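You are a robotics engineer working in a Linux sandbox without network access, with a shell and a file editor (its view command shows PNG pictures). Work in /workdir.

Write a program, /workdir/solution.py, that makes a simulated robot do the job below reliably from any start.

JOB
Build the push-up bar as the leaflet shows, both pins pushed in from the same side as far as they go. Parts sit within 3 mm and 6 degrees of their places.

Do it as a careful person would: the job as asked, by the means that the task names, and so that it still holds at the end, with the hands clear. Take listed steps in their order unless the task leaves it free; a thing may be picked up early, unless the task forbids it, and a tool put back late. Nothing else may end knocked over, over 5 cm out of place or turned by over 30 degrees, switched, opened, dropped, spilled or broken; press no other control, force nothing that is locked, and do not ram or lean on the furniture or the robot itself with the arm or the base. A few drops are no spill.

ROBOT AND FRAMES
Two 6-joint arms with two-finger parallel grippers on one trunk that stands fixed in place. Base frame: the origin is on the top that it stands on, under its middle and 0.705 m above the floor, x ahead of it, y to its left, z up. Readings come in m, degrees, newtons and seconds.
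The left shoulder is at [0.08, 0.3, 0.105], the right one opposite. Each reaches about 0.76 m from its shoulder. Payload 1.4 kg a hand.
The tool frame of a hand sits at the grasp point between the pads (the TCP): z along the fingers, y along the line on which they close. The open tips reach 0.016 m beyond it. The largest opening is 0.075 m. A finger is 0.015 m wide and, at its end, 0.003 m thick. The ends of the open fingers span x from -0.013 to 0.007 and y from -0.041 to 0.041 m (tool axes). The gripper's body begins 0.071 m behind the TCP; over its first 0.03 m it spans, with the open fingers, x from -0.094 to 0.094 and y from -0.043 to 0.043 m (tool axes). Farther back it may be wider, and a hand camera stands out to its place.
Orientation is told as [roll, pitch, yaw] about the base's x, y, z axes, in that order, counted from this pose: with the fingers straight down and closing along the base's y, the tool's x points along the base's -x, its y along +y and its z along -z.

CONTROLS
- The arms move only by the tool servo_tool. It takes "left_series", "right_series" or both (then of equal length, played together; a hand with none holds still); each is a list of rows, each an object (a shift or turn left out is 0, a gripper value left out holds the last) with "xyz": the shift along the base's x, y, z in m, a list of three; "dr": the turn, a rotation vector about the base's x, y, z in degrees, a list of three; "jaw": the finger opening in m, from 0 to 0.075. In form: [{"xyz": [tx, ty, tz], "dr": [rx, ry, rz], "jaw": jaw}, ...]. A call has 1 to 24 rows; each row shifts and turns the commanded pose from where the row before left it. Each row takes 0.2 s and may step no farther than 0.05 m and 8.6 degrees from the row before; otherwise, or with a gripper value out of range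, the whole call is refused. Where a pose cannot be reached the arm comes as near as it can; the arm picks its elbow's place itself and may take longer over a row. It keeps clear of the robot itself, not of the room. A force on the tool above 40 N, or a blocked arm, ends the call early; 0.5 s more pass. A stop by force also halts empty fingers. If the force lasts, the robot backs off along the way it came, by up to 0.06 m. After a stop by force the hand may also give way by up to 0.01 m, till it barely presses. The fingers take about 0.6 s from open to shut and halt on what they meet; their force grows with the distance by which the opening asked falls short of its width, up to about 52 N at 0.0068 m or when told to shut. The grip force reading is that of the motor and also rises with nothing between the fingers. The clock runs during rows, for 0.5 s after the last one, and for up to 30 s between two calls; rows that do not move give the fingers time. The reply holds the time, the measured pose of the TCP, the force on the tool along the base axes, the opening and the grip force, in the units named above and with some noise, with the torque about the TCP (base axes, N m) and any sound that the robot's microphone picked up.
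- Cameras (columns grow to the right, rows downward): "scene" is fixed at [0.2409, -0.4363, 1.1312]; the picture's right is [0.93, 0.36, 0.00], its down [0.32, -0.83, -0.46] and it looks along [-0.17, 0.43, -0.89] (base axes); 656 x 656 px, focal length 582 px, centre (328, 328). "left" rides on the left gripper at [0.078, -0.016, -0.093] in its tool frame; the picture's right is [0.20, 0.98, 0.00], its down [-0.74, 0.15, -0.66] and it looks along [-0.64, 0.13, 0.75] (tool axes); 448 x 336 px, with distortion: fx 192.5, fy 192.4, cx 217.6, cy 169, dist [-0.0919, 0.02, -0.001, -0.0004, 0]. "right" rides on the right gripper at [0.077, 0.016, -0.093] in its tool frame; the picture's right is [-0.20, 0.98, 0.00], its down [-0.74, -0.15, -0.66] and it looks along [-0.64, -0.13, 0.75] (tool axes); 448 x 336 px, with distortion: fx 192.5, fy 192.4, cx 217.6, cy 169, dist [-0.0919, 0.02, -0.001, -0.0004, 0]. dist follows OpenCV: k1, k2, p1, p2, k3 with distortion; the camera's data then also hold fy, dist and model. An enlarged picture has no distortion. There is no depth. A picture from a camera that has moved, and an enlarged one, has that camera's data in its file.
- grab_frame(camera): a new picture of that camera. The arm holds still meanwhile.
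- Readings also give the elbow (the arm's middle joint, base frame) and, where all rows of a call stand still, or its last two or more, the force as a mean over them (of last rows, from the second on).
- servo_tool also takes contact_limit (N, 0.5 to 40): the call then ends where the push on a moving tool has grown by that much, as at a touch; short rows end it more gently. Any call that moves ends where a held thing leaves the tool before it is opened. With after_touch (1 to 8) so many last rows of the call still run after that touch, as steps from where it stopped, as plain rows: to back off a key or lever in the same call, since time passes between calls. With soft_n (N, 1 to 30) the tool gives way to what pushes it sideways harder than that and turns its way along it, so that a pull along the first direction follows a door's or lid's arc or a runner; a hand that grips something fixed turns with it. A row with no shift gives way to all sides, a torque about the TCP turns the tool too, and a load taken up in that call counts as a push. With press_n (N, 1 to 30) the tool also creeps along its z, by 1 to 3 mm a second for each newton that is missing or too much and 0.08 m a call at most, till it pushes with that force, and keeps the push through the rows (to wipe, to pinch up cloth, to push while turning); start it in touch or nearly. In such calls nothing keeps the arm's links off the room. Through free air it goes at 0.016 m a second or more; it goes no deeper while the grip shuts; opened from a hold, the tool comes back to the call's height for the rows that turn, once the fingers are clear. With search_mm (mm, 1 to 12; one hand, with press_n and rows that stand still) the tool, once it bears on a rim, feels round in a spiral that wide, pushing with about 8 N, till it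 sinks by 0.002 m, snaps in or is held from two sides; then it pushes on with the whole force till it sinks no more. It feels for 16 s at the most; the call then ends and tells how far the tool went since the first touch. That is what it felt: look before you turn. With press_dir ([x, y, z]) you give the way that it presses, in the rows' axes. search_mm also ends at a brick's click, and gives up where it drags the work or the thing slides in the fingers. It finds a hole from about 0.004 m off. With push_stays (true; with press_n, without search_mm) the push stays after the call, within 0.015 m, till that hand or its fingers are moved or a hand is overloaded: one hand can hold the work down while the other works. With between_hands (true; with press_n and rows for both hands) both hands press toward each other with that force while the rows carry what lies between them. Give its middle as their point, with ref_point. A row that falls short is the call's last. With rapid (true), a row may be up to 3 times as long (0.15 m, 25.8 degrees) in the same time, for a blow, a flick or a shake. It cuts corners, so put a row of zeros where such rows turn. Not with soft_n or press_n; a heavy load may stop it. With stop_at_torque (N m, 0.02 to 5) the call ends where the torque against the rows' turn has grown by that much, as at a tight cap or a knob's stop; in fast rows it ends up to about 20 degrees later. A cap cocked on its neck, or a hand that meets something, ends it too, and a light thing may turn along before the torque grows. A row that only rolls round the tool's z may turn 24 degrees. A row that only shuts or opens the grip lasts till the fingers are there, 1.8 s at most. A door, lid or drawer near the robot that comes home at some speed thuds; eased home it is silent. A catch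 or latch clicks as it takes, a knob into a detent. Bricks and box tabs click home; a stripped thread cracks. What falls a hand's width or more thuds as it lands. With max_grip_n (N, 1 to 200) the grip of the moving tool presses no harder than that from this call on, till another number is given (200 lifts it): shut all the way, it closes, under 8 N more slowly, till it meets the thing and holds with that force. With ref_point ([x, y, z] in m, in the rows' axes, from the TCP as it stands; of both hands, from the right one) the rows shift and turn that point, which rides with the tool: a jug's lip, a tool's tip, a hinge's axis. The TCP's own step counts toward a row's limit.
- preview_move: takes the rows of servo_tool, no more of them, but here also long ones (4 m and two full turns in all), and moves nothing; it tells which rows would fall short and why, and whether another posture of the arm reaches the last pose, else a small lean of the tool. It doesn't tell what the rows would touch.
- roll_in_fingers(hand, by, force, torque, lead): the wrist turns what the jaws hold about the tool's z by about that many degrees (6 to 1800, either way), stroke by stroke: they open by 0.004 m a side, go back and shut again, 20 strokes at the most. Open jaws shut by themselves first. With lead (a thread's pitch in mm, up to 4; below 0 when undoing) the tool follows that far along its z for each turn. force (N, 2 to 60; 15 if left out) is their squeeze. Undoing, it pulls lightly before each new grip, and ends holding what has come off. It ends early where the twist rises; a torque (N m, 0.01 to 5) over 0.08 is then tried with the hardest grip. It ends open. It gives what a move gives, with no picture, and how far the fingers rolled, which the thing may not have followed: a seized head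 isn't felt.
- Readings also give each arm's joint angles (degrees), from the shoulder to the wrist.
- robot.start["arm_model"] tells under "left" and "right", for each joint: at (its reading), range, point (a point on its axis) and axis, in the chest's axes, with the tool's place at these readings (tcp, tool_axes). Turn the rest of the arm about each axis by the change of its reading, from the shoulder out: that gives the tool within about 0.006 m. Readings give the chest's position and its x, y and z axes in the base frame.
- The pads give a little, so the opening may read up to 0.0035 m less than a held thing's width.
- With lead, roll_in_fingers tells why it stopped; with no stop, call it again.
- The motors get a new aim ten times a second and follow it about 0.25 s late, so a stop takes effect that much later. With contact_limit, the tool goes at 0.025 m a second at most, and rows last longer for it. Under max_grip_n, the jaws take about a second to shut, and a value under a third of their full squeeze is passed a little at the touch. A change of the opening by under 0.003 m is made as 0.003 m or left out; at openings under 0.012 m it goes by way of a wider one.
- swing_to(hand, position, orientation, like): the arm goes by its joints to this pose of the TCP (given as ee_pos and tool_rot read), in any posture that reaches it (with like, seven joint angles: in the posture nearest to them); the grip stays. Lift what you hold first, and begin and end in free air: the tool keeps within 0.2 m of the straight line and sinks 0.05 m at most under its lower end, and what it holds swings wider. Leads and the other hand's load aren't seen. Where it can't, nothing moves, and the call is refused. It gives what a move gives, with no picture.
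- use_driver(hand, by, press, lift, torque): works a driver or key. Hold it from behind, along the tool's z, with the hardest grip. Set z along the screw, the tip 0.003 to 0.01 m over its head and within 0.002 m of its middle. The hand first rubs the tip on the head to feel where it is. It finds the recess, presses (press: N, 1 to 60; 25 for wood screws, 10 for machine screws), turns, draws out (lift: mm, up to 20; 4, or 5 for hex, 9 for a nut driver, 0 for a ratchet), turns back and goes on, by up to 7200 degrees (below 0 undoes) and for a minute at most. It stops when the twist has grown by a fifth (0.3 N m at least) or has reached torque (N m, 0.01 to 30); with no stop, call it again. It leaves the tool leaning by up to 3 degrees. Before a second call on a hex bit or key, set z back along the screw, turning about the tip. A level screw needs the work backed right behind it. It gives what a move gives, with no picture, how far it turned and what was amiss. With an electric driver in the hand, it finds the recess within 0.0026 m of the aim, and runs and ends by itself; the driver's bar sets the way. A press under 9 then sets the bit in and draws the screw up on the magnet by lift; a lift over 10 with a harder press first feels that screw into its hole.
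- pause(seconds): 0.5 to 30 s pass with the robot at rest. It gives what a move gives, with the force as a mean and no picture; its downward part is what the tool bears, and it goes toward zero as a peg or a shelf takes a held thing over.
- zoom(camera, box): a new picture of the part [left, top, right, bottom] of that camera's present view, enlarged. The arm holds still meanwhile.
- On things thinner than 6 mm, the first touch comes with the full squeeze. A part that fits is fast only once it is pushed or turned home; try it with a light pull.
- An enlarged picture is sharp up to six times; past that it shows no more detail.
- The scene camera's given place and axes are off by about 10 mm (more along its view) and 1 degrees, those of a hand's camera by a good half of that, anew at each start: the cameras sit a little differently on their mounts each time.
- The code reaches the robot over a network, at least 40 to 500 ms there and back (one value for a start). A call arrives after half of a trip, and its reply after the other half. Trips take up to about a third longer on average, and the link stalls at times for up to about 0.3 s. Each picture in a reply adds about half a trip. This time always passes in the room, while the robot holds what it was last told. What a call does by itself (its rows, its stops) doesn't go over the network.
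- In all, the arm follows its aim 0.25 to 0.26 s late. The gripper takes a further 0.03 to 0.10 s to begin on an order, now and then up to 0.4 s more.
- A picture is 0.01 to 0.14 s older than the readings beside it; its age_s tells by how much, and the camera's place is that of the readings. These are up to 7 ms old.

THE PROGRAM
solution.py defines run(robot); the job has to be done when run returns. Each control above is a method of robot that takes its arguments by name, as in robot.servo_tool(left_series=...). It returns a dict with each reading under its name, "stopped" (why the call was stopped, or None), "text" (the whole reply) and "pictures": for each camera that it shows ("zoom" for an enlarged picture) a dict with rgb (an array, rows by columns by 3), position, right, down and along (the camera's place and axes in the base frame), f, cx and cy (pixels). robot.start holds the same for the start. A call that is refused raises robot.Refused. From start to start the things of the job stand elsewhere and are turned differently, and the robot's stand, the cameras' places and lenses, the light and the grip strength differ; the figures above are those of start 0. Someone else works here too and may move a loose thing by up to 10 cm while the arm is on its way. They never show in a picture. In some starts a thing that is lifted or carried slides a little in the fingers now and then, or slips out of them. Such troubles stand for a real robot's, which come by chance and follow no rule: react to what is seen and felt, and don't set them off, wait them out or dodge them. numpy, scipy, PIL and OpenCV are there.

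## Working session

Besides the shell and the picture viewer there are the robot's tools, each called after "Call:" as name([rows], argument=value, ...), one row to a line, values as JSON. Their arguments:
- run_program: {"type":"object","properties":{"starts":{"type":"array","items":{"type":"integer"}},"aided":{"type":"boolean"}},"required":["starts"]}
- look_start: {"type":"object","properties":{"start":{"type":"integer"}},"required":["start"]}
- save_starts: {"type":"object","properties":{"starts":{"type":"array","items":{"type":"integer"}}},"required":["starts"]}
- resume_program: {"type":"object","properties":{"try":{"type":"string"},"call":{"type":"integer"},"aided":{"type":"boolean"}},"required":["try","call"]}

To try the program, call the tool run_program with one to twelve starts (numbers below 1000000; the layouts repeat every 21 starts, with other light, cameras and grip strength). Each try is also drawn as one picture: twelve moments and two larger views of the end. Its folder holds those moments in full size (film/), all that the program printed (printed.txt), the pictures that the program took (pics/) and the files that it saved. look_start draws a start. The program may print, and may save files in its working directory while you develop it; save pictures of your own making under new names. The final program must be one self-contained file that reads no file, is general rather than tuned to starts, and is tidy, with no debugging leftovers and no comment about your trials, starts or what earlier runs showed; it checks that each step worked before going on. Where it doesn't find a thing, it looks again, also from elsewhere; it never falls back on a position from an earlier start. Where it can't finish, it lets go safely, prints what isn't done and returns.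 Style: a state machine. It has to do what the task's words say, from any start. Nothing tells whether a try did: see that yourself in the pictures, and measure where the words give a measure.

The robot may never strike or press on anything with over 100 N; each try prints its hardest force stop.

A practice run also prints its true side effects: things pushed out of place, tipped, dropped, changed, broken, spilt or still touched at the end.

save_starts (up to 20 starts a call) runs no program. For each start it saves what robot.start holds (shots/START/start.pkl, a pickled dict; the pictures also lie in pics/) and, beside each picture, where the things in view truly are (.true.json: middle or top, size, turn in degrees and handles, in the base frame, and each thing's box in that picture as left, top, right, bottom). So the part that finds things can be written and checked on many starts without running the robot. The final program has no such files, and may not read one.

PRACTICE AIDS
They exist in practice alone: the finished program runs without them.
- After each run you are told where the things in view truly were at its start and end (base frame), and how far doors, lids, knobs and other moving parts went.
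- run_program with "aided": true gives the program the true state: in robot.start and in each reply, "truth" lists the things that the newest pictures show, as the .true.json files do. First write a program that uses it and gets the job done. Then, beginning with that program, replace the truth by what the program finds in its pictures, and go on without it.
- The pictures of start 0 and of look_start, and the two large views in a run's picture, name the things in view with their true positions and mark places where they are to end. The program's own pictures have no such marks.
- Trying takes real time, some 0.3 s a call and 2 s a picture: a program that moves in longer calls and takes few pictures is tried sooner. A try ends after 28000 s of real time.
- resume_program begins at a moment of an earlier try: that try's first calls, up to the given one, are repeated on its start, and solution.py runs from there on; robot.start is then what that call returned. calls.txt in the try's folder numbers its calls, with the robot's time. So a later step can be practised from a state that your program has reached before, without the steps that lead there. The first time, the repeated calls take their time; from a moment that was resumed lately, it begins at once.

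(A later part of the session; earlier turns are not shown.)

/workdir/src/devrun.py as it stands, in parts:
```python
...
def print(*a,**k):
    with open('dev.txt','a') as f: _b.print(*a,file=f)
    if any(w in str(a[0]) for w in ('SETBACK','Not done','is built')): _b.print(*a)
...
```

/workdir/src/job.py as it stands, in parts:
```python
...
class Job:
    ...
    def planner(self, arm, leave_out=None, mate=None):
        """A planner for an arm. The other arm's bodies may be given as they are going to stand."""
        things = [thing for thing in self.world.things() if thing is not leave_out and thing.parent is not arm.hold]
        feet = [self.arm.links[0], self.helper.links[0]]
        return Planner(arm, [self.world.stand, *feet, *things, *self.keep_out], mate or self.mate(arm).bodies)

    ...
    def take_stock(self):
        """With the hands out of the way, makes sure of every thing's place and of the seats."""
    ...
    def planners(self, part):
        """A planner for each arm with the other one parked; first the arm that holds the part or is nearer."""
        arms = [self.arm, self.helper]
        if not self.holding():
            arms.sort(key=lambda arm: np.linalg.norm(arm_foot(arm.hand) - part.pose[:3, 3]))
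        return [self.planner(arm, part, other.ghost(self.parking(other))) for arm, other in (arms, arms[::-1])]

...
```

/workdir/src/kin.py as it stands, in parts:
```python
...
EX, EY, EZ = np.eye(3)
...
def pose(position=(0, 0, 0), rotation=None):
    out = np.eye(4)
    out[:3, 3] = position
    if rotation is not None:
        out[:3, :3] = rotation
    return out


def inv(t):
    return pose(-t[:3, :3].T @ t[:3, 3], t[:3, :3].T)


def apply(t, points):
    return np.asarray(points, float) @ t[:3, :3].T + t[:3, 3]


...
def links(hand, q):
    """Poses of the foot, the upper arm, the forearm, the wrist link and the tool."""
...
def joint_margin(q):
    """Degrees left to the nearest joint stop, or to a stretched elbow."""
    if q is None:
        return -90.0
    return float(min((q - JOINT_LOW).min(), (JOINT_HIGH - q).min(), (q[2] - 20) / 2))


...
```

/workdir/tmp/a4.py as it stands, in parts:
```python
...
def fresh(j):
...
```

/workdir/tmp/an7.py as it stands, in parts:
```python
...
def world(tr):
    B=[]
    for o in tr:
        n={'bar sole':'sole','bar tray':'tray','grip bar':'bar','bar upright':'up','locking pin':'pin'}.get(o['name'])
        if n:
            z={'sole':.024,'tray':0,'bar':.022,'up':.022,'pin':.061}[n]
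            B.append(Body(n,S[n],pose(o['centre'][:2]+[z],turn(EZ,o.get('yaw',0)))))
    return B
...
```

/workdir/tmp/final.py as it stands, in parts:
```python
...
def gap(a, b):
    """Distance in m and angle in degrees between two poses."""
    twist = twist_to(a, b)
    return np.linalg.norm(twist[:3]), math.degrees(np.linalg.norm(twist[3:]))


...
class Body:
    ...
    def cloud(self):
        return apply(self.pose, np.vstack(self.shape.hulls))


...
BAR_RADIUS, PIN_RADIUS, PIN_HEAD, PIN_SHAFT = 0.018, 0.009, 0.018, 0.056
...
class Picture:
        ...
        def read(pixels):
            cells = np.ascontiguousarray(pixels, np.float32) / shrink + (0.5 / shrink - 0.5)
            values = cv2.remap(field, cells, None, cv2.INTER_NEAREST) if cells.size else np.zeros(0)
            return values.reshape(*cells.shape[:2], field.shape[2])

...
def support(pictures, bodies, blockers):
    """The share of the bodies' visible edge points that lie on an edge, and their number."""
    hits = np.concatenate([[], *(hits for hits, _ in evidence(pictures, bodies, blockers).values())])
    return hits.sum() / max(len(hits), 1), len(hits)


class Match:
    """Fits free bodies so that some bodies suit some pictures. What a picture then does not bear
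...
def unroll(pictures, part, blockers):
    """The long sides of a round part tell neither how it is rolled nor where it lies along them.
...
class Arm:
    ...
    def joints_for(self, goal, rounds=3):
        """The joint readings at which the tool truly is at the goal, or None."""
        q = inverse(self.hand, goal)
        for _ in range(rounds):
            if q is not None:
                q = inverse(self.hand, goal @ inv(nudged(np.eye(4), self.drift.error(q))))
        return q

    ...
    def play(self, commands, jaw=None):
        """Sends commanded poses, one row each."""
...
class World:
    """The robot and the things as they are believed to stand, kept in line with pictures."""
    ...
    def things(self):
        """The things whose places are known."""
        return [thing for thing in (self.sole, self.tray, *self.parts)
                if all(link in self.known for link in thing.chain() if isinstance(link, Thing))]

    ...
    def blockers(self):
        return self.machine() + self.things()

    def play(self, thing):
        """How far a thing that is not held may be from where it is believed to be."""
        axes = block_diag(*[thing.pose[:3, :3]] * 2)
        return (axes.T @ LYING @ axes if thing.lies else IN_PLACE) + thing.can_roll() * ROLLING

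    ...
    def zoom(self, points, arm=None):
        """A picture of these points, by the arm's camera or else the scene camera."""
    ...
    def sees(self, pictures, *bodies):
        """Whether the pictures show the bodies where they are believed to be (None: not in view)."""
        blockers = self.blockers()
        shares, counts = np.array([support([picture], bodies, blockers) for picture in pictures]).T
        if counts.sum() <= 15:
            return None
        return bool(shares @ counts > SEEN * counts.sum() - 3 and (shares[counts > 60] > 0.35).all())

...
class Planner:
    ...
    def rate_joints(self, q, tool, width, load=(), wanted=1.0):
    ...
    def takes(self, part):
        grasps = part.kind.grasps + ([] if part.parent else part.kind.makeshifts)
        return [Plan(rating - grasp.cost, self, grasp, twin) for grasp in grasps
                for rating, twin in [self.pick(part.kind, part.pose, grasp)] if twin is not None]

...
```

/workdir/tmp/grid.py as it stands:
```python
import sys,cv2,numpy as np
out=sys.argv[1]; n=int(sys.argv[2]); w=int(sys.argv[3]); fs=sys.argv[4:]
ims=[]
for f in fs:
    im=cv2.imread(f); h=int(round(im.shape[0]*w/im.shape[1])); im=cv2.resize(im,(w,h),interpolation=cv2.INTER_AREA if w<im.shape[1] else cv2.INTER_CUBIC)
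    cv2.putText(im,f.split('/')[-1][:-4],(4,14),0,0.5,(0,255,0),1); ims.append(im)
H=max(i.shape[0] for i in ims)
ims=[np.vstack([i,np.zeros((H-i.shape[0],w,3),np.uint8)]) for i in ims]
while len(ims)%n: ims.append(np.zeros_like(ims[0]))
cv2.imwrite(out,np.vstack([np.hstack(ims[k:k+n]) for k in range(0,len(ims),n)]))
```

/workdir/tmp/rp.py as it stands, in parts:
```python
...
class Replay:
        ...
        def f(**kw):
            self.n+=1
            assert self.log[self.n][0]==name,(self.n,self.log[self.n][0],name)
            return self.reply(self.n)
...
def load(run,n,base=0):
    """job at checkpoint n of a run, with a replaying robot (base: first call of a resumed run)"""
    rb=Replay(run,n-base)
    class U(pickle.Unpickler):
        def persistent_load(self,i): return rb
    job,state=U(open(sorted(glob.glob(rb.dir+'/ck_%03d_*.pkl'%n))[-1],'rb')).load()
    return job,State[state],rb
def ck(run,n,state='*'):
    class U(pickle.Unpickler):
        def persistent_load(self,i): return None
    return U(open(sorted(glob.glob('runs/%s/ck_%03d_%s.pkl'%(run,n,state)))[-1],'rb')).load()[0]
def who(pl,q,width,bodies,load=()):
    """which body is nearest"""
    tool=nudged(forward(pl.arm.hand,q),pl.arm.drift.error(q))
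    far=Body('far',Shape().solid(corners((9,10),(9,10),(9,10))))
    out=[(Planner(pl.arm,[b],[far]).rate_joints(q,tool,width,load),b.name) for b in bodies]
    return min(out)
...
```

View /workdir/tmp/g.png

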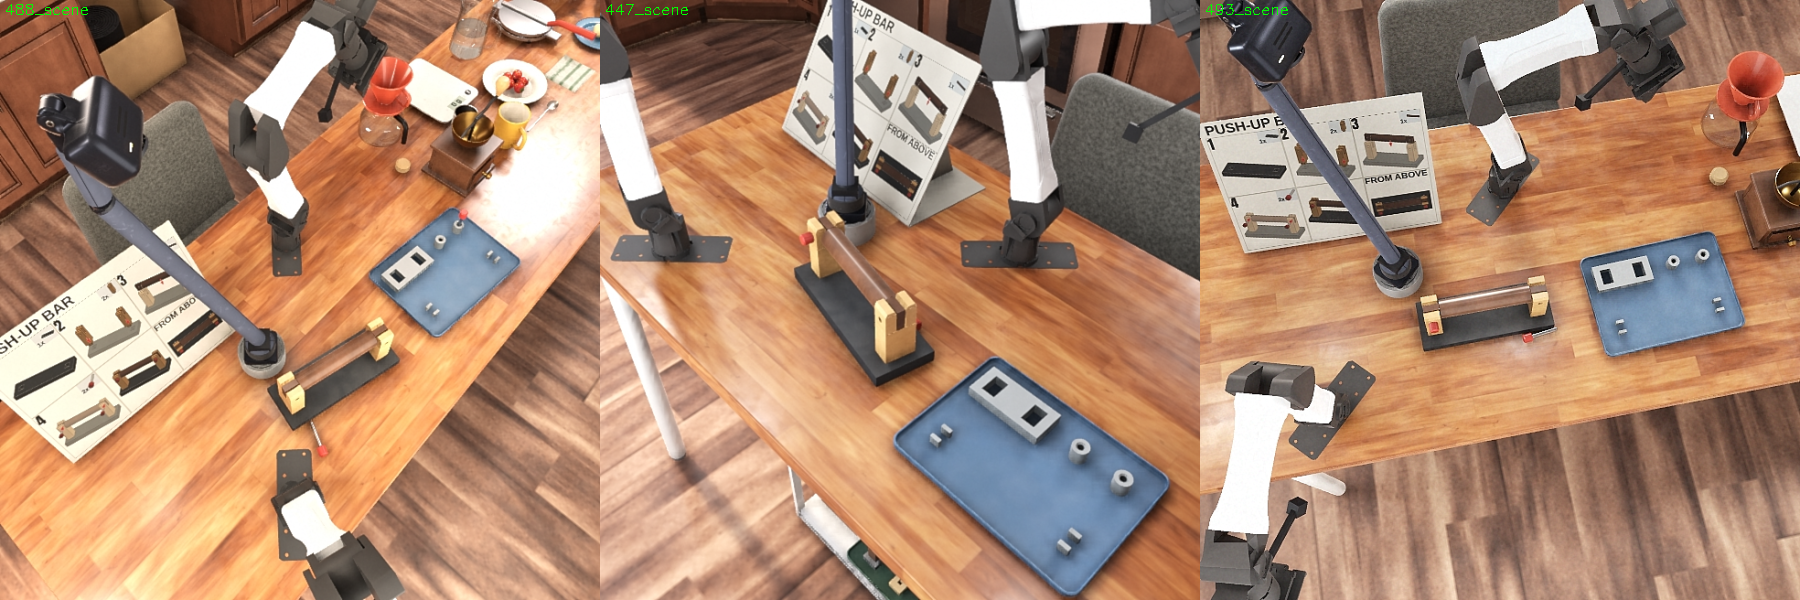

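```bash
cd /workdir; grep -n "SURVEY #2[12]" -A12 runs/026_start118/dev.txt | cut -c1-200 | head -30; python tmp/grid.py tmp/g.png 1 1500 runs/026_start122/look_486.jpg; sed -n 1,60p src/shapes.py | grep -n "=" | head -40; grep -n "^[A-Z_, ]* = " src/shapes.py
```

```text
147:SURVEY #221 t=350
148-   confirm#226 tray True (1.2 0.6 -0.0 -0.1 -0.1 -0.1)
149-   confirm#229 grip bar True (-0.6 -2.9 8.1 -0.1 0.6 0.3)
150-   find#235 pin scene (394.0 124.0 25.0) -> (395.9 135.2 12.9)(-0.5 -0.9 0.1) 0.82 7s
151-   [('sole', '(166.4 -82.0 23.9)', 71.7), ('tray', '(411.7 193.2 -0.7)', 26.3)] [True, True, False, False, False]  ERRsol(0.4 1.0 1.4) ERRtra(-0.3 1.3 -0.7) ERRupr(0.4 1.3 -0.1) ERRgri(2.0 -1.6 8.
152-CHOOSE #235 t=360
153-  plan right grip bar -> grip bar z in part (0.2 -0.1 -1.0) 1s
154-FETCH #235 t=110
155-   #240 [r s100/45 t81/55 u94/71 u83/53 g78/145] [s s96/319 u88/187 u81/186 g87/227] dR(-3.3 16.4 1.6 0.2 0.1 0.6) dgrip(2.1 2.3 -7.9 -0.4 -0.5 -0.2) ERRsol(0.2 0.6 1.8) 1s
156-   #243 [r s100/37 t73/53 u92/92 u85/53 g78/148] [s s97/316 u90/188 u82/190 g88/218] ERRsol(0.3 0.5 1.9) 1s
157-   #246 [r s100/36 t83/26 u95/112 u96/27 g72/145] [s s97/317 u89/189 u81/193 g83/187] ERRsol(0.3 0.5 2.0) 1s
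158-PUSH #248 t=392
159-   #251 [r s100/34 t66/17 u86/126 g71/103] [s s96/260 u89/153 u84/148 g87/167] dhold(1.2 0.3 0.1 0.5 0.6 -0.1) ERRsol(0.4 0.5 2.0) 1s
8:def circle(radius, count=20):
9:    angles = np.arange(count) * 2 * math.pi / count
13:def rounded(length, width, radius, count=4):
14:    angles = np.linspace(0, math.pi / 2, count + 1)
15:    centres = rectangle(length - 2 * radius, width - 2 * radius)
30:    across = np.linalg.svd([np.subtract(b, a)])[2][1:]
39:    def __init__(self, margin=-0.0002, gloss=0.0):
40:        self.margin, self.gloss = margin, gloss
41:        self.edges, self.solids, self.hulls = np.zeros((0, 13)), [], []
44:        points = np.vstack(self.hulls)
47:    def edge(self, a, b, face1, face2, smooth=False):
48:        stops = np.linspace(a, b, math.ceil(np.linalg.norm(b - a) / 0.025) + 1)
49:        self.edges = np.vstack([self.edges, *([*p, *q, *face1, *face2, smooth] for p, q in zip(stops, stops[1:]))])
53:        sides = np.vstack([np.eye(3), -np.eye(3)])
54:        planes = np.vstack([ConvexHull(points).equations, np.c_[sides, -(points @ sides.T).max(0)]])
55:        self.solids.append(planes[np.unique(planes.round(6) + 0.0, axis=0, return_index=True)[1]])
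59:    def prism(self, outline, low, high, frame=np.eye(4), caps=(0, 1), smooth=False):
178:ALONG_X = pose(rotation=np.array([EY, EZ, EX]).T)
179:SOLE_HEIGHT, SOCKET_X, TENON = 0.024, 0.105, 0.016
180:UPRIGHT_HALF, UPRIGHT_TOP, HOLE_Z = 0.025, 0.1, 0.078
181:BAR_RADIUS, PIN_RADIUS, PIN_HEAD, PIN_SHAFT = 0.018, 0.009, 0.018, 0.056
182:TRAY_FLOOR, RACK_TOP, RACK_XS, PIN_HOLDER_XS = 0.004, 0.02, (-0.105, -0.035), (0.04, 0.105)
183:SOCKET = rectangle(0.021, 0.031)
```

View /workdir/tmp/g.png

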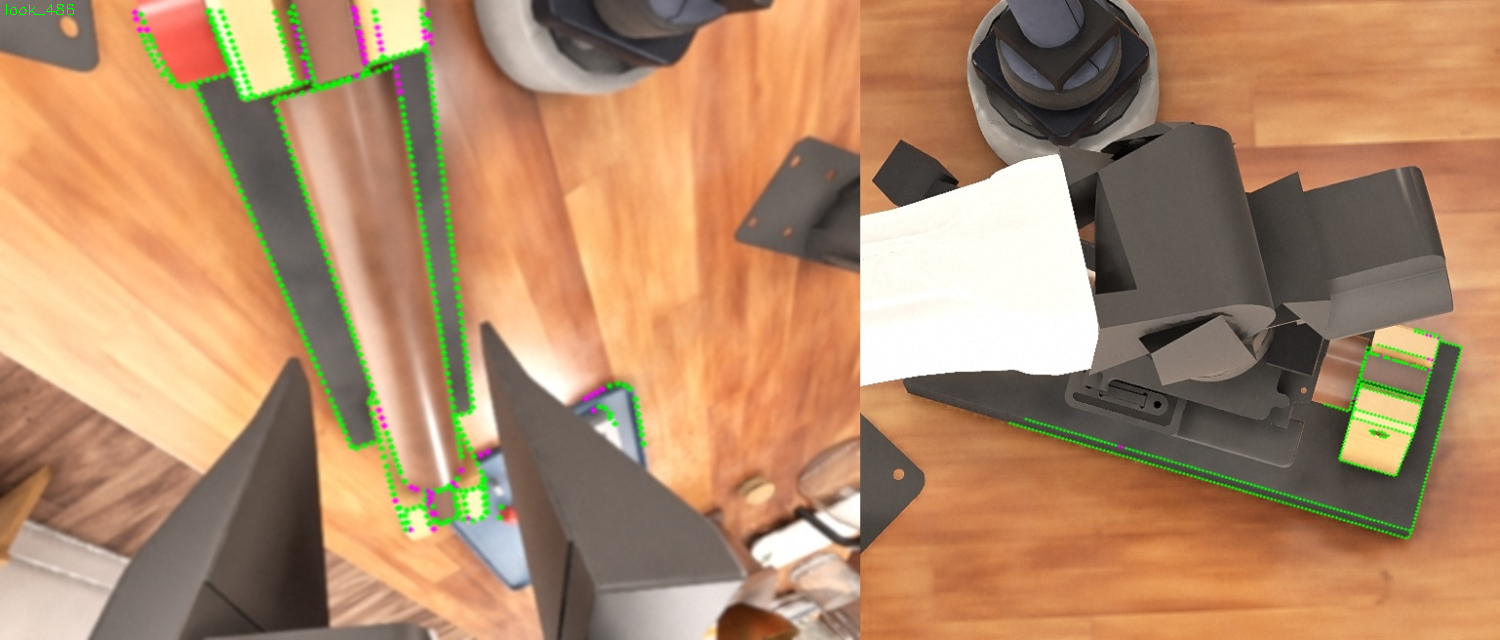

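```bash
cd /workdir; cat src/vis.py
```

```text
# ---------------------------------------------------------------- pictures

FAINT = 3.0
GAMMA = 2.2


def camera_pose(data):
    axes = np.array([data["right"], data["down"], data["along"]], float).T
    return pose(data["position"], Rotation.from_matrix(axes).as_matrix())


def project(camera, f, centre, points):
    """Pixels and depths of points in the base frame."""
    view, shape = inv(camera.pose), points.shape[:-1]
    local = view[:3, :3] @ points.reshape(-1, 3).T + view[:3, 3:]
    pixels = local[:2] * (f / np.maximum(local[2], 1e-3)) + np.reshape(centre, (-1, 1))
    return pixels.T.reshape(*shape, 2), local[2].reshape(shape)


def doubled(normals):
    """Directions with their angles doubled, so that opposite ones are alike."""
    return np.c_[normals[:, 0] ** 2 - normals[:, 1] ** 2, 2 * normals[:, 0] * normals[:, 1]]


class Picture:
    def __init__(self, data, camera):
        self.camera, self.rgb = camera, np.asarray(data["rgb"])
        self.f, self.centre = data["f"], np.array([data["cx"], data["cy"]]) - 0.5
        self.size = np.array(self.rgb.shape[1::-1])
        values = self.rgb.astype(np.float32)
        self.tone = cv2.GaussianBlur(np.sqrt(values + 12) * 20, (0, 0), 0.8)
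        self.light = cv2.GaussianBlur((values / 255) ** GAMMA, (0, 0), 0.8)
        self.fields = {}

    def project(self, points):
        return project(self.camera, self.f, self.centre, points)

    def gloss(self, body):
        """By how many pixels reflections may displace the edges of a body."""
        return body.shape.gloss * self.f / np.linalg.norm((body.pose - self.camera.pose)[:3, 3])

    def shows(self, points, solids, owner=None):
        pixels, depth = self.project(points)
        shown = ((pixels > 3) & (pixels < self.size - 4)).all(-1) & (depth > 0.02)
        if shown.any():
            shown[shown] = ~solids.hide(self.camera, points[shown], owner)
        return shown

    def outline(self, body, solids, spacing=5.0, whole=False):
        """Points along the visible edges of a body, and their directions, in its own frame.
        With whole, also those beyond the picture's border."""
        edges, where = body.shape.edges, body.pose
        sight = apply(inv(where), self.camera.pose[:3, 3]) - (edges[:, :3] + edges[:, 3:6]) / 2
        sight /= np.linalg.norm(sight, axis=1)[:, None]
        one, two = (edges[:, 6:9] * sight).sum(1), (edges[:, 9:12] * sight).sum(1)
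        edges = edges[np.where(edges[:, 12] > 0, one * two < 0, np.maximum(one, two) > 0.08)]
        a, b = edges[:, :3], edges[:, 3:6]
        pixels, depth = self.project(apply(where, [a, b]))
        lengths = np.linalg.norm(pixels[1] - pixels[0], axis=1) * (depth.min(0) > 0.02)
        counts = np.diff(np.round(np.r_[0, np.cumsum(np.minimum(lengths, 1000) / spacing)])).astype(int)
        which = np.repeat(np.arange(len(edges)), counts)
        share = (np.arange(len(which)) - np.repeat(np.cumsum(counts) - counts, counts) + 0.5) / counts[which]
        points, ways = a[which] + share[:, None] * (b - a)[which], (b - a)[which]
        placed = apply(where, points)
        keep = ~solids.hide(self.camera, placed, body) if whole else self.shows(placed, solids, body)
        return points[keep], ways[keep] / np.linalg.norm(ways[keep], axis=1)[:, None]

    def normals(self, body, points, ways):
        where = body.pose
        pixels = self.project(apply(where, points))[0]
        along = self.project(apply(where, points + 1e-4 * ways))[0] - pixels
        along /= np.maximum(np.linalg.norm(along, axis=1), 1e-9)[:, None]
        return pixels, np.c_[-along[:, 1], along[:, 0]]

    def edges_near(self, pixels, normals, reach):
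        """For each pixel, the offset along its normal to the likeliest edge, and its contrast.
        Edges are placed by the light itself, where blur moves them to neither side."""
        span, pitch = math.ceil(reach) + 2, 0.5 if reach < 8 else 1.0
        steps = np.arange(-span, span + 0.1, pitch)
        line = pixels[:, None] + steps[None, :, None] * normals[:, None]
        side = 1.5 * np.c_[normals[:, 1], -normals[:, 0]][:, None]

        def slopes(image):
            profile = sum(cv2.remap(image, (line + k * side).astype(np.float32), None, cv2.INTER_LINEAR,
                                    borderMode=cv2.BORDER_REPLICATE) for k in (-1, 0, 1))
            return np.linalg.norm(profile[:, 2:] - profile[:, :-2], axis=2) / (6 * pitch)

        slope, contrast = slopes(self.light), slopes(self.tone)[:, 1:-1]
        left, mid, right, steps = slope[:, :-2], slope[:, 1:-1], slope[:, 2:], steps[2:-2]
        contrast *= (mid >= left) & (mid > right)
        best = np.arange(len(pixels)), (contrast / (contrast + 12) * np.exp(-(steps / reach) ** 2)).argmax(1)
        left, mid, right = left[best], mid[best], right[best]
        fine = np.clip(0.5 * (right - left) / np.maximum(2 * mid - left - right, 1e-9), -1, 1)
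        return steps[best[1]] + pitch * fine, contrast[best]

    def rivalled(self, points, normals, offsets, solids):
        """Which of the edges found at these offsets from some points may belong to other solids."""
        depth = self.project(points)[1]
        step = normals @ self.camera.pose[:3, :2].T * (depth / self.f)[:, None]
        beside = np.vstack([points + step * (offsets + side)[:, None] for side in (-2, 2)])
        return solids.hide(self.camera, beside).reshape(2, -1).any(0)

    def field(self, shrink):
        """Direction (as a doubled angle) and strength of the edges, in a smaller picture."""
        if shrink not in self.fields:
            small = cv2.resize(self.tone, None, fx=1 / shrink, fy=1 / shrink, interpolation=cv2.INTER_AREA)
            small = cv2.GaussianBlur(small, (0, 0), 0.7)
            gx, gy = cv2.Scharr(small, -1, 1, 0) / 32, cv2.Scharr(small, -1, 0, 1) / 32
            xx, yy, xy = (gx * gx).sum(2), (gy * gy).sum(2), (gx * gy).sum(2)
            power = xx + yy + 1e-6
            scale = np.sqrt(power) / (np.sqrt(power) + 12) / power
            self.fields[shrink] = np.dstack([xx - yy, 2 * xy]) * scale[..., None]
        return self.fields[shrink]

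    def reader(self, field, shrink, covers):
        """A function that reads a shrunk field at pixels; blank outside it and behind the covers."""
        open_view = np.ones(field.shape[:2], np.uint8)
        for body in covers:
            for hull in body.shape.hulls if body is not self.camera else []:
                pixels, depth = self.project(apply(body.pose, hull))
                if depth.min() > 0.01:
                    cv2.fillConvexPoly(open_view, cv2.convexHull((pixels / shrink).astype(np.int32)), 0)
        field = (field * open_view[..., None]).astype(np.float32)

        def read(pixels):
            cells = np.ascontiguousarray(pixels, np.float32) / shrink + (0.5 / shrink - 0.5)
            values = cv2.remap(field, cells, None, cv2.INTER_NEAREST) if cells.size else np.zeros(0)
            return values.reshape(*cells.shape[:2], field.shape[2])

        return read

    def novelty(self, earlier):
        """For each pixel, how surely it differs from an earlier picture of the same camera, from 0 to 1."""
        if earlier is None or earlier.camera is not self.camera:
            return np.ones(self.rgb.shape[:2], np.float32)
        scale = self.f / earlier.f
        warp = np.c_[scale * np.eye(2), self.centre - scale * earlier.centre]
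        now, then = (cv2.GaussianBlur(np.log(rgb + np.float32(12)), (0, 0), scale)
                     for rgb in (self.rgb, cv2.warpAffine(earlier.rgb, warp, self.rgb.shape[1::-1])))
        change = np.abs(now - then - np.median(now - then, axis=(0, 1))).max(-1)
        return np.clip(change / 0.12 - 0.7, 0, 1)


def strain(twist, doubt):
    """The squared length of twists, counted in standard deviations."""
    return (twist @ np.linalg.inv(doubt) * twist).sum(-1)


def say(ways):
    """Weights for the edge points of a body, which give each of its three directions about the same say."""
    axes = np.abs(ways).argmax(1)
    return 1 / (np.bincount(axes, minlength=3)[axes] + 15.0)


def explore(picture, bodies, mover, doubt, blockers, chance):
    """Moves a body, within a covariance, to where the edges of the bodies suit a picture best.
    A swarm of guesses is thinned out and scattered anew over ever finer pictures."""
    where, carrier, shrinks = mover.pose, mover in picture.camera.chain(), (6, 6, 4, 4, 3, 3, 2, 2, 1.5, 1.5)
    covers = [body for body in blockers if carrier and mover in body.chain()]
    solids, samples = Solids([body for body in blockers if body not in covers] or bodies), []
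    for body in bodies:
        points, ways = picture.outline(body, solids, whole=True)
        pixels, normals = picture.normals(body, points, ways)
        near = (np.abs(pixels - picture.size / 2) < 0.6 * picture.size).all(1)
        samples += [*np.c_[apply(inv(where) @ body.pose, points[near]), doubled(normals[near]), say(ways[near])]]
    if len(samples) < 8:
        return
    shares = np.cumsum([sample[5] for sample in samples])
    samples = np.array(samples)[np.searchsorted(shares / shares[-1], (np.arange(150) + 0.5) / 150)]
    points, directions = samples[:, :3], samples[:, 3:5] * shares[-1] / 150
    readers = {shrink: picture.reader(picture.field(shrink), shrink, covers) for shrink in set(shrinks)}
    swarm = chance.multivariate_normal(np.zeros(6), doubt, 4000)
    for shrink in shrinks:
        shifts, turns = swarm[:, None, :3], Rotation.from_rotvec(swarm[:, 3:]).as_matrix()
        moved = (points - shifts) @ turns if carrier else points @ turns.transpose(0, 2, 1) + shifts
        score = np.einsum("spc,pc->s", readers[shrink](picture.project(apply(where, moved))[0]), directions)
        best = swarm[np.argsort(0.03 * np.sqrt(strain(swarm, doubt)) - score)[:100]]
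        a, b, c = best[chance.integers(len(best), size=(3, 1200))]
        swarm = np.vstack([best, a + 0.6 * (b - c)])
    mover.local = nudged(mover.local, swarm[0])


def sample(views, blockers, spacing=6.0):
    """For each pair of a picture and a body: its visible edge points, and the solids foreign to it."""
    solids = Solids(blockers)
    rivals = {root: Solids(others) for root in {body.chain()[-1] for _, body in views}
              for others in [[other for other in blockers if root not in other.chain()]] if others}
    return [(picture, body, points, ways, rivals.get(body.chain()[-1])) for picture, body in views
            for points, ways in [picture.outline(body, solids, spacing)] if len(points)]


def pair_up(samples, reach):
    """Gives each sampled point the edge next to it in its picture, and a weight."""
    pairs = []
    for picture, body, points, ways, rivals in samples:
        pixels, normals = picture.normals(body, points, ways)
        offset, contrast = picture.edges_near(pixels, normals, max(reach, picture.gloss(body)))
        weight = (contrast > FAINT) * contrast / (contrast + 10)
        if rivals:
            weight *= ~picture.rivalled(apply(body.pose, points), normals, offset, rivals)
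        pairs.append((picture, body, points, pixels + offset[:, None] * normals, normals, weight))
    return pairs


def settle(pairs, free, priors, tolerance):
    """Moves the free bodies so that paired points near their edges; those that miss by more than
    the tolerance count little. free maps a body to its covariance about its prior pose, which
    gives way to clear evidence. The new covariances are returned."""
    order = list(free)
    for _ in range(2):
        offs = [twist_to(priors[body], body.local) for body in order]
        matrix = block_diag(*(np.linalg.inv(free[body]) / (1 + strain(off, free[body]) / 15)
                              for body, off in zip(order, offs)))
        pull = -matrix @ np.concatenate(offs)
        for picture, body, points, targets, normals, weight in pairs:
            rows, miss = sensitivity(picture, body, points, targets, normals, order)
            trust = weight / (1 + (miss / max(tolerance, picture.gloss(body))) ** 2) ** 2
            matrix += rows.T @ (rows * trust[:, None])
            pull += rows.T @ (miss * trust)
        for body, step in zip(order, np.linalg.solve(matrix, pull).reshape(-1, 6)):
            body.local = nudged(body.local, step)
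    covariance = np.linalg.inv(matrix)
    return {body: covariance[6 * k:6 * k + 6, 6 * k:6 * k + 6] for k, body in enumerate(order)}


def fit(pictures, bodies, free, blockers, reaches=(6, 4, 3, 3, 2, 2), priors=None, spacing=6.0):
    """Draws the edges of the bodies onto the edges of the pictures that are near them."""
    priors = priors or {body: body.local for body in free}
    for round_, reach in enumerate(reaches):
        if round_ % 2 == 0:
            samples = sample(list(itertools.product(pictures, bodies)), blockers, spacing)
        doubts = settle(pair_up(samples, reach), free, priors, 0.3 * reach)
    return doubts


def sensitivity(picture, body, points, targets, normals, order):
    """How edge points move along their normals as the free bodies move, and how far they miss."""
    world = apply(body.pose, points)
    pixels, depth = picture.project(world)
    grade = np.c_[normals * picture.f, -((pixels - picture.centre) * normals).sum(1)]
    grade = (grade / np.maximum(depth, 0.01)[:, None]) @ picture.camera.pose[:3, :3].T
    rows = np.zeros((len(world), 6 * len(order)))
    for sign, chain in ((1, body.chain()), (-1, picture.camera.chain())):
        for link in chain:
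            if link in order:
                k, where = 6 * order.index(link), link.pose
                rows[:, k:k + 3] += sign * grade @ where[:3, :3]
                rows[:, k + 3:k + 6] += sign * np.cross(world - where[:3, 3], grade) @ where[:3, :3]
    return rows, ((targets - pixels) * normals).sum(1)


def evidence(pictures, bodies, blockers):
    """For each picture and each body that it shows: how surely each of the body's visible edge
    points lies on an edge, and their weights."""
    solids, found = Solids(blockers), {}
    for picture, body in itertools.product(pictures, bodies):
        points, ways = picture.outline(body, solids)
        if len(points):
            slack = max(1.3, 1.3 * picture.gloss(body))
            offset, contrast = picture.edges_near(*picture.normals(body, points, ways), slack + 1.7)
            found[picture, body] = np.exp(-(offset / slack) ** 4) * np.clip(contrast / 3 - 0.7, 0, 1), say(ways)
    return found


def agreement(marks):
    """The weighted share of hits in some evidence."""
    return sum(hits @ weights for hits, weights in marks) / (sum(weights.sum() for _, weights in marks) + 1e-9)


def support(pictures, bodies, blockers):
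    """The share of the bodies' visible edge points that lie on an edge, and their number."""
    hits = np.concatenate([[], *(hits for hits, _ in evidence(pictures, bodies, blockers).values())])
    return hits.sum() / max(len(hits), 1), len(hits)


class Match:
    """Fits free bodies so that some bodies suit some pictures. What a picture then does not bear
    out is sought in that picture alone, ever more widely, and the fit is redone with what is found."""
    SEARCHES = [(1.0, 0.88), (2.0, 0.82), (3.0, 0.76), (1.5, 0.66), (4.0, 0.6), (5.0, 0.5)]    # width, fair share
    SURPRISE = spread(3, 0.8)       # how far a body is sought beyond its covariance

    def __init__(self, pictures, bodies, free, blockers, fixed=()):
        self.pictures, self.bodies, self.free, self.blockers = pictures, bodies, free, blockers
        self.priors = {body: body.local for body in free}
        self.chance, self.merit = np.random.default_rng(0), -math.inf
        self.refine((6, 4, 3, 3, 2, 2))
        movers = [body for body in free if body not in fixed]
        for (width, fair), picture, mover in itertools.product(self.SEARCHES, pictures, movers):
            carrier = mover in picture.camera.chain()
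            group = [body for body in bodies if (mover in body.chain()) != carrier]
            marks = [self.evidence[picture, body] for body in group if (picture, body) in self.evidence]
            if sum(len(hits) for hits, _ in marks) > 12 and agreement(marks) < fair:
                self.search(picture, group, mover, width, agreement(marks))

    def refine(self, reaches):
        """Fits everything at once, and keeps the outcome if it is the best so far."""
        doubts = fit(self.pictures, self.bodies, self.free, self.blockers, reaches, self.priors)
        found = evidence(self.pictures, self.bodies, self.blockers)
        merit = sum(max(0, (hits - 0.45) @ weights) for hits, weights in found.values()) - 0.06 * sum(
            math.log(1 + strain(twist_to(self.priors[body], body.local), doubt) / 15)
            for body, doubt in self.free.items())
        if merit > self.merit:
            self.merit, self.doubts, self.evidence = merit, doubts, found
            self.best = {body: body.local for body in self.free}
        for body, local in self.best.items():
            body.local = local

    def search(self, picture, group, mover, width, before):
        leeway = width ** 2 * (self.free[mover] + self.SURPRISE)
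        explore(picture, group, mover, leeway, self.blockers, self.chance)
        fit([picture], group, {mover: leeway}, self.blockers, (3, 3, 2, 2))
        better = agreement(evidence([picture], group, self.blockers).values()) > max(before + 0.04, 0.5)
        views = [(picture, body) for body in group]
        pairs = pair_up(sample(views, self.blockers), 2) if better else []
        mover.local = self.best[mover]
        if better:
            sure = [view for view, marks in self.evidence.items() if view not in views and agreement([marks]) > 0.65]
            pairs += pair_up(sample(sure, self.blockers), 2)
            for tolerance in (1000, 1000, 3):
                settle(pairs, self.free, self.priors, tolerance)
            self.refine((3, 3, 2, 2))
```

```bash
cd /workdir; cat tmp/lib.py | head -30; cat > tmp/b4.py <<'E'
exec(open('/workdir/tmp/rp.py').read())
class Stop(Exception): pass
def conf(self,thing):
    if thing not in self.things(): return False
    was,p=thing.local,[self.zoom(thing.cloud())]
    s0=support(p,[thing],self.blockers())
    Match(p,[thing],{thing:self.play(thing)},self.blockers()); rolled=unroll(p,thing,self.blockers())
    s1=support(p,[thing],self.blockers()); g=gap(was,thing.local); v=self.sees(p,thing)
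    if g[0]>.0009 or g[1]>1: print('  ',thing.name,'seated' if thing.parent not in (None,self.tray) else 'loose','%.2f -> %.2f/%d'%(s0[0],*s1),'%.1f %.1f'%(1000*g[0],g[1]),v,rolled)
    if not v or (g[0]<.001 and not rolled): thing.local=was
    return v is not False
World.confirm=conf
def stop(*a): raise Stop
Job.seek=stop
for run,n in [('026_start118',221),('026_start122',451),('026_start122',499),('026_start122',545),('026_start119',399),('026_start119',452),('026_start119',566),('026_start114',453),('026_start114',654),('026_start115',402),('026_start124',335),('026_start123',419),('026_start120',275),('026_start121',541)]:
    fs=[f for f in sorted(glob.glob('runs/%s/ck_*_SURVEY.pkl'%run)) if int(f.split('ck_')[1][:3])>=n]
    if not fs: continue
    n=int(fs[0].split('ck_')[1][:3]); print(run,n)
    j,st,rb=load('runs/'+run,n)
    try: j.take_stock()
    except (Stop,AssertionError,Setback) as e: pass
E
timeout 570 python tmp/b4.py
```

```text
import os,json,pickle,glob,sys,time
os.chdir('/workdir')
exec(''.join(open('src/%s.py'%n).read() for n in 'head kin shapes kinds vis find arm world plan job dev'.split() if os.path.exists('src/%s.py'%n)))
def montage(ims,n,path,w=None):
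    if w: ims=[cv2.resize(i,(w,int(i.shape[0]*w/i.shape[1])),interpolation=cv2.INTER_AREA) for i in ims]
    H=max(i.shape[0] for i in ims); W=max(i.shape[1] for i in ims)
    ims=[np.pad(i,((0,H-i.shape[0]),(0,W-i.shape[1]),(0,0))) for i in ims]
    while len(ims)%n: ims.append(ims[0]*0)
    cv2.imwrite(path,np.vstack([np.hstack(ims[k:k+n]) for k in range(0,len(ims),n)]))
026_start118 221
   tray loose 0.60 -> 0.95/611 1.4 0.2 True False
   grip bar seated 0.77 -> 0.85/279 8.7 0.7 True False
026_start122 451
   tray loose 0.52 -> 0.90/681 1.1 0.2 True False
   grip bar seated 0.82 -> 0.92/266 1.1 1.7 True False
026_start122 499
   grip bar seated 0.95 -> 0.94/269 1.6 1.8 True False
026_start122 545
   tray loose 0.56 -> 0.93/678 1.1 0.2 True False
   grip bar seated 0.38 -> 0.89/267 1.7 0.4 True False
026_start119 399
   grip bar seated 0.84 -> 0.85/288 1.2 0.7 True False
026_start119 452
   grip bar seated 0.84 -> 0.93/291 1.1 1.5 True False
026_start119 566
   upright seated 0.46 -> 0.85/205 1.2 0.3 True False
   grip bar seated 0.91 -> 0.93/284 1.3 0.7 True False
026_start114 454
026_start114 654
   sole loose 0.73 -> 0.99/368 1.0 0.2 True False
   tray loose 0.69 -> 0.95/588 1.0 0.4 True False
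   upright seated 0.36 -> 0.93/234 1.2 0.6 True False
   grip bar seated 0.79 -> 0.93/305 1.2 0.8 True False
   pin seated 0.64 -> 0.96/57 1.2 0.2 True False
026_start115 425
   sole loose 0.75 -> 0.95/337 0.5 1.1 True False
   tray loose 0.74 -> 0.92/626 0.9 0.1 True False
   grip bar seated 0.79 -> 0.96/265 1.3 0.6 True False
026_start124 362
   grip bar seated 0.68 -> 0.82/257 0.9 0.4 True False
026_start123 437
   grip bar seated 0.64 -> 0.94/297 1.3 0.8 True False
026_start120 276
   sole loose 0.88 -> 0.94/396 0.3 1.1 True False
   upright seated 0.83 -> 0.88/294 0.3 1.0 True False
```

```bash
cd /workdir; cat > tmp/b5.py <<'E'
__name__='x'
exec(open('/workdir/tmp/a4.py').read())
for run,n in [('026_start123',437),('026_start124',383),('026_start115',439)]:
    j=fresh(ck(run,n,'RECOVER')); t=j.part; seat=next(s for s in j.seats if s.part is None)
    print(run,t.pose[:3,3],t.pose[:3,2],apply(inv(j.world.sole.pose),[t.pose[:3,3],apply(t.pose,-PIN_SHAFT*EZ)]).round(3),len(j.arm.failures),len(j.helper.failures))
    pls=j.planners(t); takes=[p for pl in pls for p in pl.takes(t)]
    print(' takes',[(p.planner.arm.hand,round(p.rating,2)) for p in takes])
    for pl in pls:
        res=[]
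        for g in t.kind.grasps+t.kind.makeshifts:
            for tw in t.kind.twins:
                T=t.pose@tw@g.pose
                if T[2,2]>0: continue
                q=pl.arm.joints_for(T,1)
                if q is None or joint_margin(q)<0: continue
                res.append((pl.rate_joints(q,T,g.opening),joint_margin(q),g,T,q))
        res.sort(key=lambda r:-r[0])
        bodies=[j.world.stand,*[x for x in j.world.things() if x is not t],j.arm.links[0],j.helper.links[0]]
        print(' ',pl.arm.hand,len(res))
        for r in res[:4]: print('    %.2f margin %.0f w%.3f'%(r[0],r[1],r[2].width),r[3][:3,2].round(2),who(pl,r[4],r[2].opening,bodies))
E
timeout 570 python tmp/b5.py; cat src/kin.py | sed -n 60,133p
```

```text
026_start123 [ 0.11 -0.2   0.01] [ 0.31 -0.95  0.08] [[-0.11 -0.11 -0.01]
 [-0.09 -0.05 -0.02]] 8 0
 takes []
  right 557
    -0.18 margin 20 w0.018 [-0.39  0.16 -0.91] (np.float64(-0.5368684297253762), 'grip bar')
    -0.38 margin 14 w0.018 [-0.3  -0.18 -0.94] (np.float64(-0.4231215075357489), 'grip bar')
    -0.57 margin 24 w0.008 [-0.39  0.16 -0.91] (np.float64(-0.9079182819689187), 'grip bar')
    -0.77 margin 28 w0.008 [-0.24  0.2  -0.95] (np.float64(-0.7229087224920223), 'upright')
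  left 166
    -1.07 margin 9 w0.008 [ 0.19 -0.02 -0.98] (np.float64(-1.0584740926377654), 'upright')
    -1.13 margin 35 w0.008 [ 0.13 -0.4  -0.91] (np.float64(-1.1429810726286616), 'grip bar')
    -1.23 margin 33 w0.008 [ 0.28 -0.35 -0.89] (np.float64(-1.2827969248947884), 'grip bar')
    -1.30 margin 37 w0.008 [-0.03 -0.45 -0.89] (np.float64(-1.3459446652810818), 'grip bar')
026_start124 [0.23 0.11 0.01] [0.8  0.6  0.08] [[ 0.05  0.06 -0.01]
 [-0.    0.06 -0.02]] 4 0
 takes []
  left 393
    -1.80 margin 9 w0.008 [ 0.43 -0.48 -0.76] (np.float64(-2.180746882542541), 'sole')
    -1.88 margin 19 w0.008 [ 0.35 -0.36 -0.86] (np.float64(-2.7804120326609256), 'sole')
    -1.92 margin 29 w0.008 [ 0.06 -0.54 -0.84] (np.float64(-2.276291701069679), 'sole')
    -1.96 margin 37 w0.008 [-0.03 -0.42 -0.91] (np.float64(-2.2552652367989707), 'sole')
  right 204
    -2.08 margin 12 w0.008 [ 0.17 -0.09 -0.98] (np.float64(-2.030515744250815), 'sole')
    -2.18 margin 48 w0.008 [ 0.56  0.42 -0.71] (np.float64(-2.1801756651960296), 'sole')
    -2.30 margin 27 w0.008 [ 0.52 -0.01 -0.85] (np.float64(-2.2753308194399535), 'sole')
    -2.34 margin 33 w0.008 [ 0.43  0.12 -0.9 ] (np.float64(-2.330899085201163), 'sole')
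026_start115 [0.3  0.04 0.01] [-0.61 -0.79  0.09] [[ 0.09 -0.06 -0.01]
 [ 0.14 -0.06 -0.02]] 6 2
 takes []
  left 437
    -1.49 margin 10 w0.008 [ 0.24  0.54 -0.81] (np.float64(-1.8208422870396774), 'sole')
    -1.51 margin 11 w0.008 [ 0.24  0.54 -0.81] (np.float64(-1.9034171716836485), 'sole')
    -1.56 margin 4 w0.008 [-0.1   0.41 -0.91] (np.float64(-1.9339718169775755), 'sole')
    -1.60 margin 5 w0.008 [-0.1   0.41 -0.91] (np.float64(-1.885942627497324), 'sole')
  right 210
    -1.49 margin 46 w0.008 [ 0.24  0.54 -0.81] (np.float64(-1.7457672961036692), 'sole')
    -1.60 margin 32 w0.008 [-0.1   0.41 -0.91] (np.float64(-1.7963454188058927), 'sole')
    -1.71 margin 32 w0.008 [ 0.02  0.31 -0.95] (np.float64(-1.9359757832024815), 'sole')
    -1.72 margin 2 w0.008 [-0.33  0.15 -0.93] (np.float64(-1.8654451206052876), 'sole')

def between(a, b, share):
    return nudged(a, share * twist_to(a, b))


def spread(mm, degrees):
    """Covariance of a pose from its standard deviations, one or three of each kind."""
    return np.diag(np.r_[np.ones(3) * mm / 1000, np.ones(3) * np.radians(degrees)] ** 2 + 1e-12)


# -------------------------------------------------------------- kinematics

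TOOL_DOWN = np.diag([-1.0, 1.0, -1.0])
JOINT_LOW = np.array([-148.0, -88, 2, -88, 2, -118])
JOINT_HIGH = np.array([173.0, 118, 175, 88, 178, 118])
UPPER_ARM, FOREARM, FOREARM_RISE, WRIST_LINK = 0.264, 0.245, 0.06, 0.074
SHOULDER_OUT, SHOULDER_UP = 0.02, 0.105
WRIST_TO_TCP = np.array([0.044, 0.0, 0.1662])
SIDE = {"left": 1.0, "right": -1.0}


def arm_foot(hand):
    return np.array([0.06, 0.3 * SIDE[hand], 0.0])


def links(hand, q):
    """Poses of the foot, the upper arm, the forearm, the wrist link and the tool."""
    s = SIDE[hand]
    foot = pose(arm_foot(hand), turn(EZ, -s * q[0]))
    upper = foot @ pose([SHOULDER_OUT, 0, SHOULDER_UP], turn(EY, q[1]))
    fore = upper @ pose([0, 0, UPPER_ARM], turn(EY, q[2] - 90))
    wrist = fore @ pose([FOREARM, 0, FOREARM_RISE], turn(EY, q[3] - 90))
    roll = turn(EX, s * (q[4] - 90)) @ turn(EZ, s * q[5]) @ TOOL_DOWN
    return foot, upper, fore, wrist, wrist @ pose(roll @ WRIST_TO_TCP - WRIST_LINK * EZ, roll)


def forward(hand, q):
    return links(hand, q)[-1]


def inverse(hand, tool):
    """Joint angles for a tool pose (elbow up), or None beyond the arm's length."""
    s = SIDE[hand]
    wrist = tool[:3, 3] - tool[:3, :3] @ WRIST_TO_TCP - arm_foot(hand)
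    bearing = math.degrees(math.atan2(wrist[1], wrist[0]))
    r = turn(EZ, -bearing) @ tool[:3, :3] @ TOOL_DOWN
    pitch = math.atan2(r[0, 2], r[2, 2])
    roll = -math.asin(max(-1.0, min(1.0, r[1, 2])))
    spin = math.atan2(r[1, 0], r[1, 1])
    out = math.hypot(wrist[0], wrist[1]) + WRIST_LINK * math.sin(pitch) - SHOULDER_OUT
    up = wrist[2] + WRIST_LINK * math.cos(pitch) - SHOULDER_UP
    lower = math.hypot(FOREARM, FOREARM_RISE)
    cosine = (out * out + up * up - UPPER_ARM ** 2 - lower ** 2) / (2 * UPPER_ARM * lower)
    if abs(cosine) >= 1:
        return None
    bend = math.acos(cosine)
    q2 = math.atan2(out, up) - math.atan2(lower * math.sin(bend), UPPER_ARM + lower * cosine)
    q3 = bend + math.atan2(FOREARM_RISE, FOREARM)
    q4 = pitch - q2 - q3 + math.pi
    return np.array([-s * bearing, *np.degrees([q2, q3, q4]),
                     90 + s * math.degrees(roll), s * math.degrees(spin)])


def joint_margin(q):
    """Degrees left to the nearest joint stop, or to a stretched elbow."""
    if q is None:
        return -90.0
    return float(min((q - JOINT_LOW).min(), (JOINT_HIGH - q).min(), (q[2] - 20) / 2))


def read_tool(reply, hand):
    rotation = Rotation.from_euler("xyz", reply[hand + "_tool_rot"], degrees=True).as_matrix()
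    return pose(reply[hand + "_ee_pos"], rotation @ TOOL_DOWN)
```

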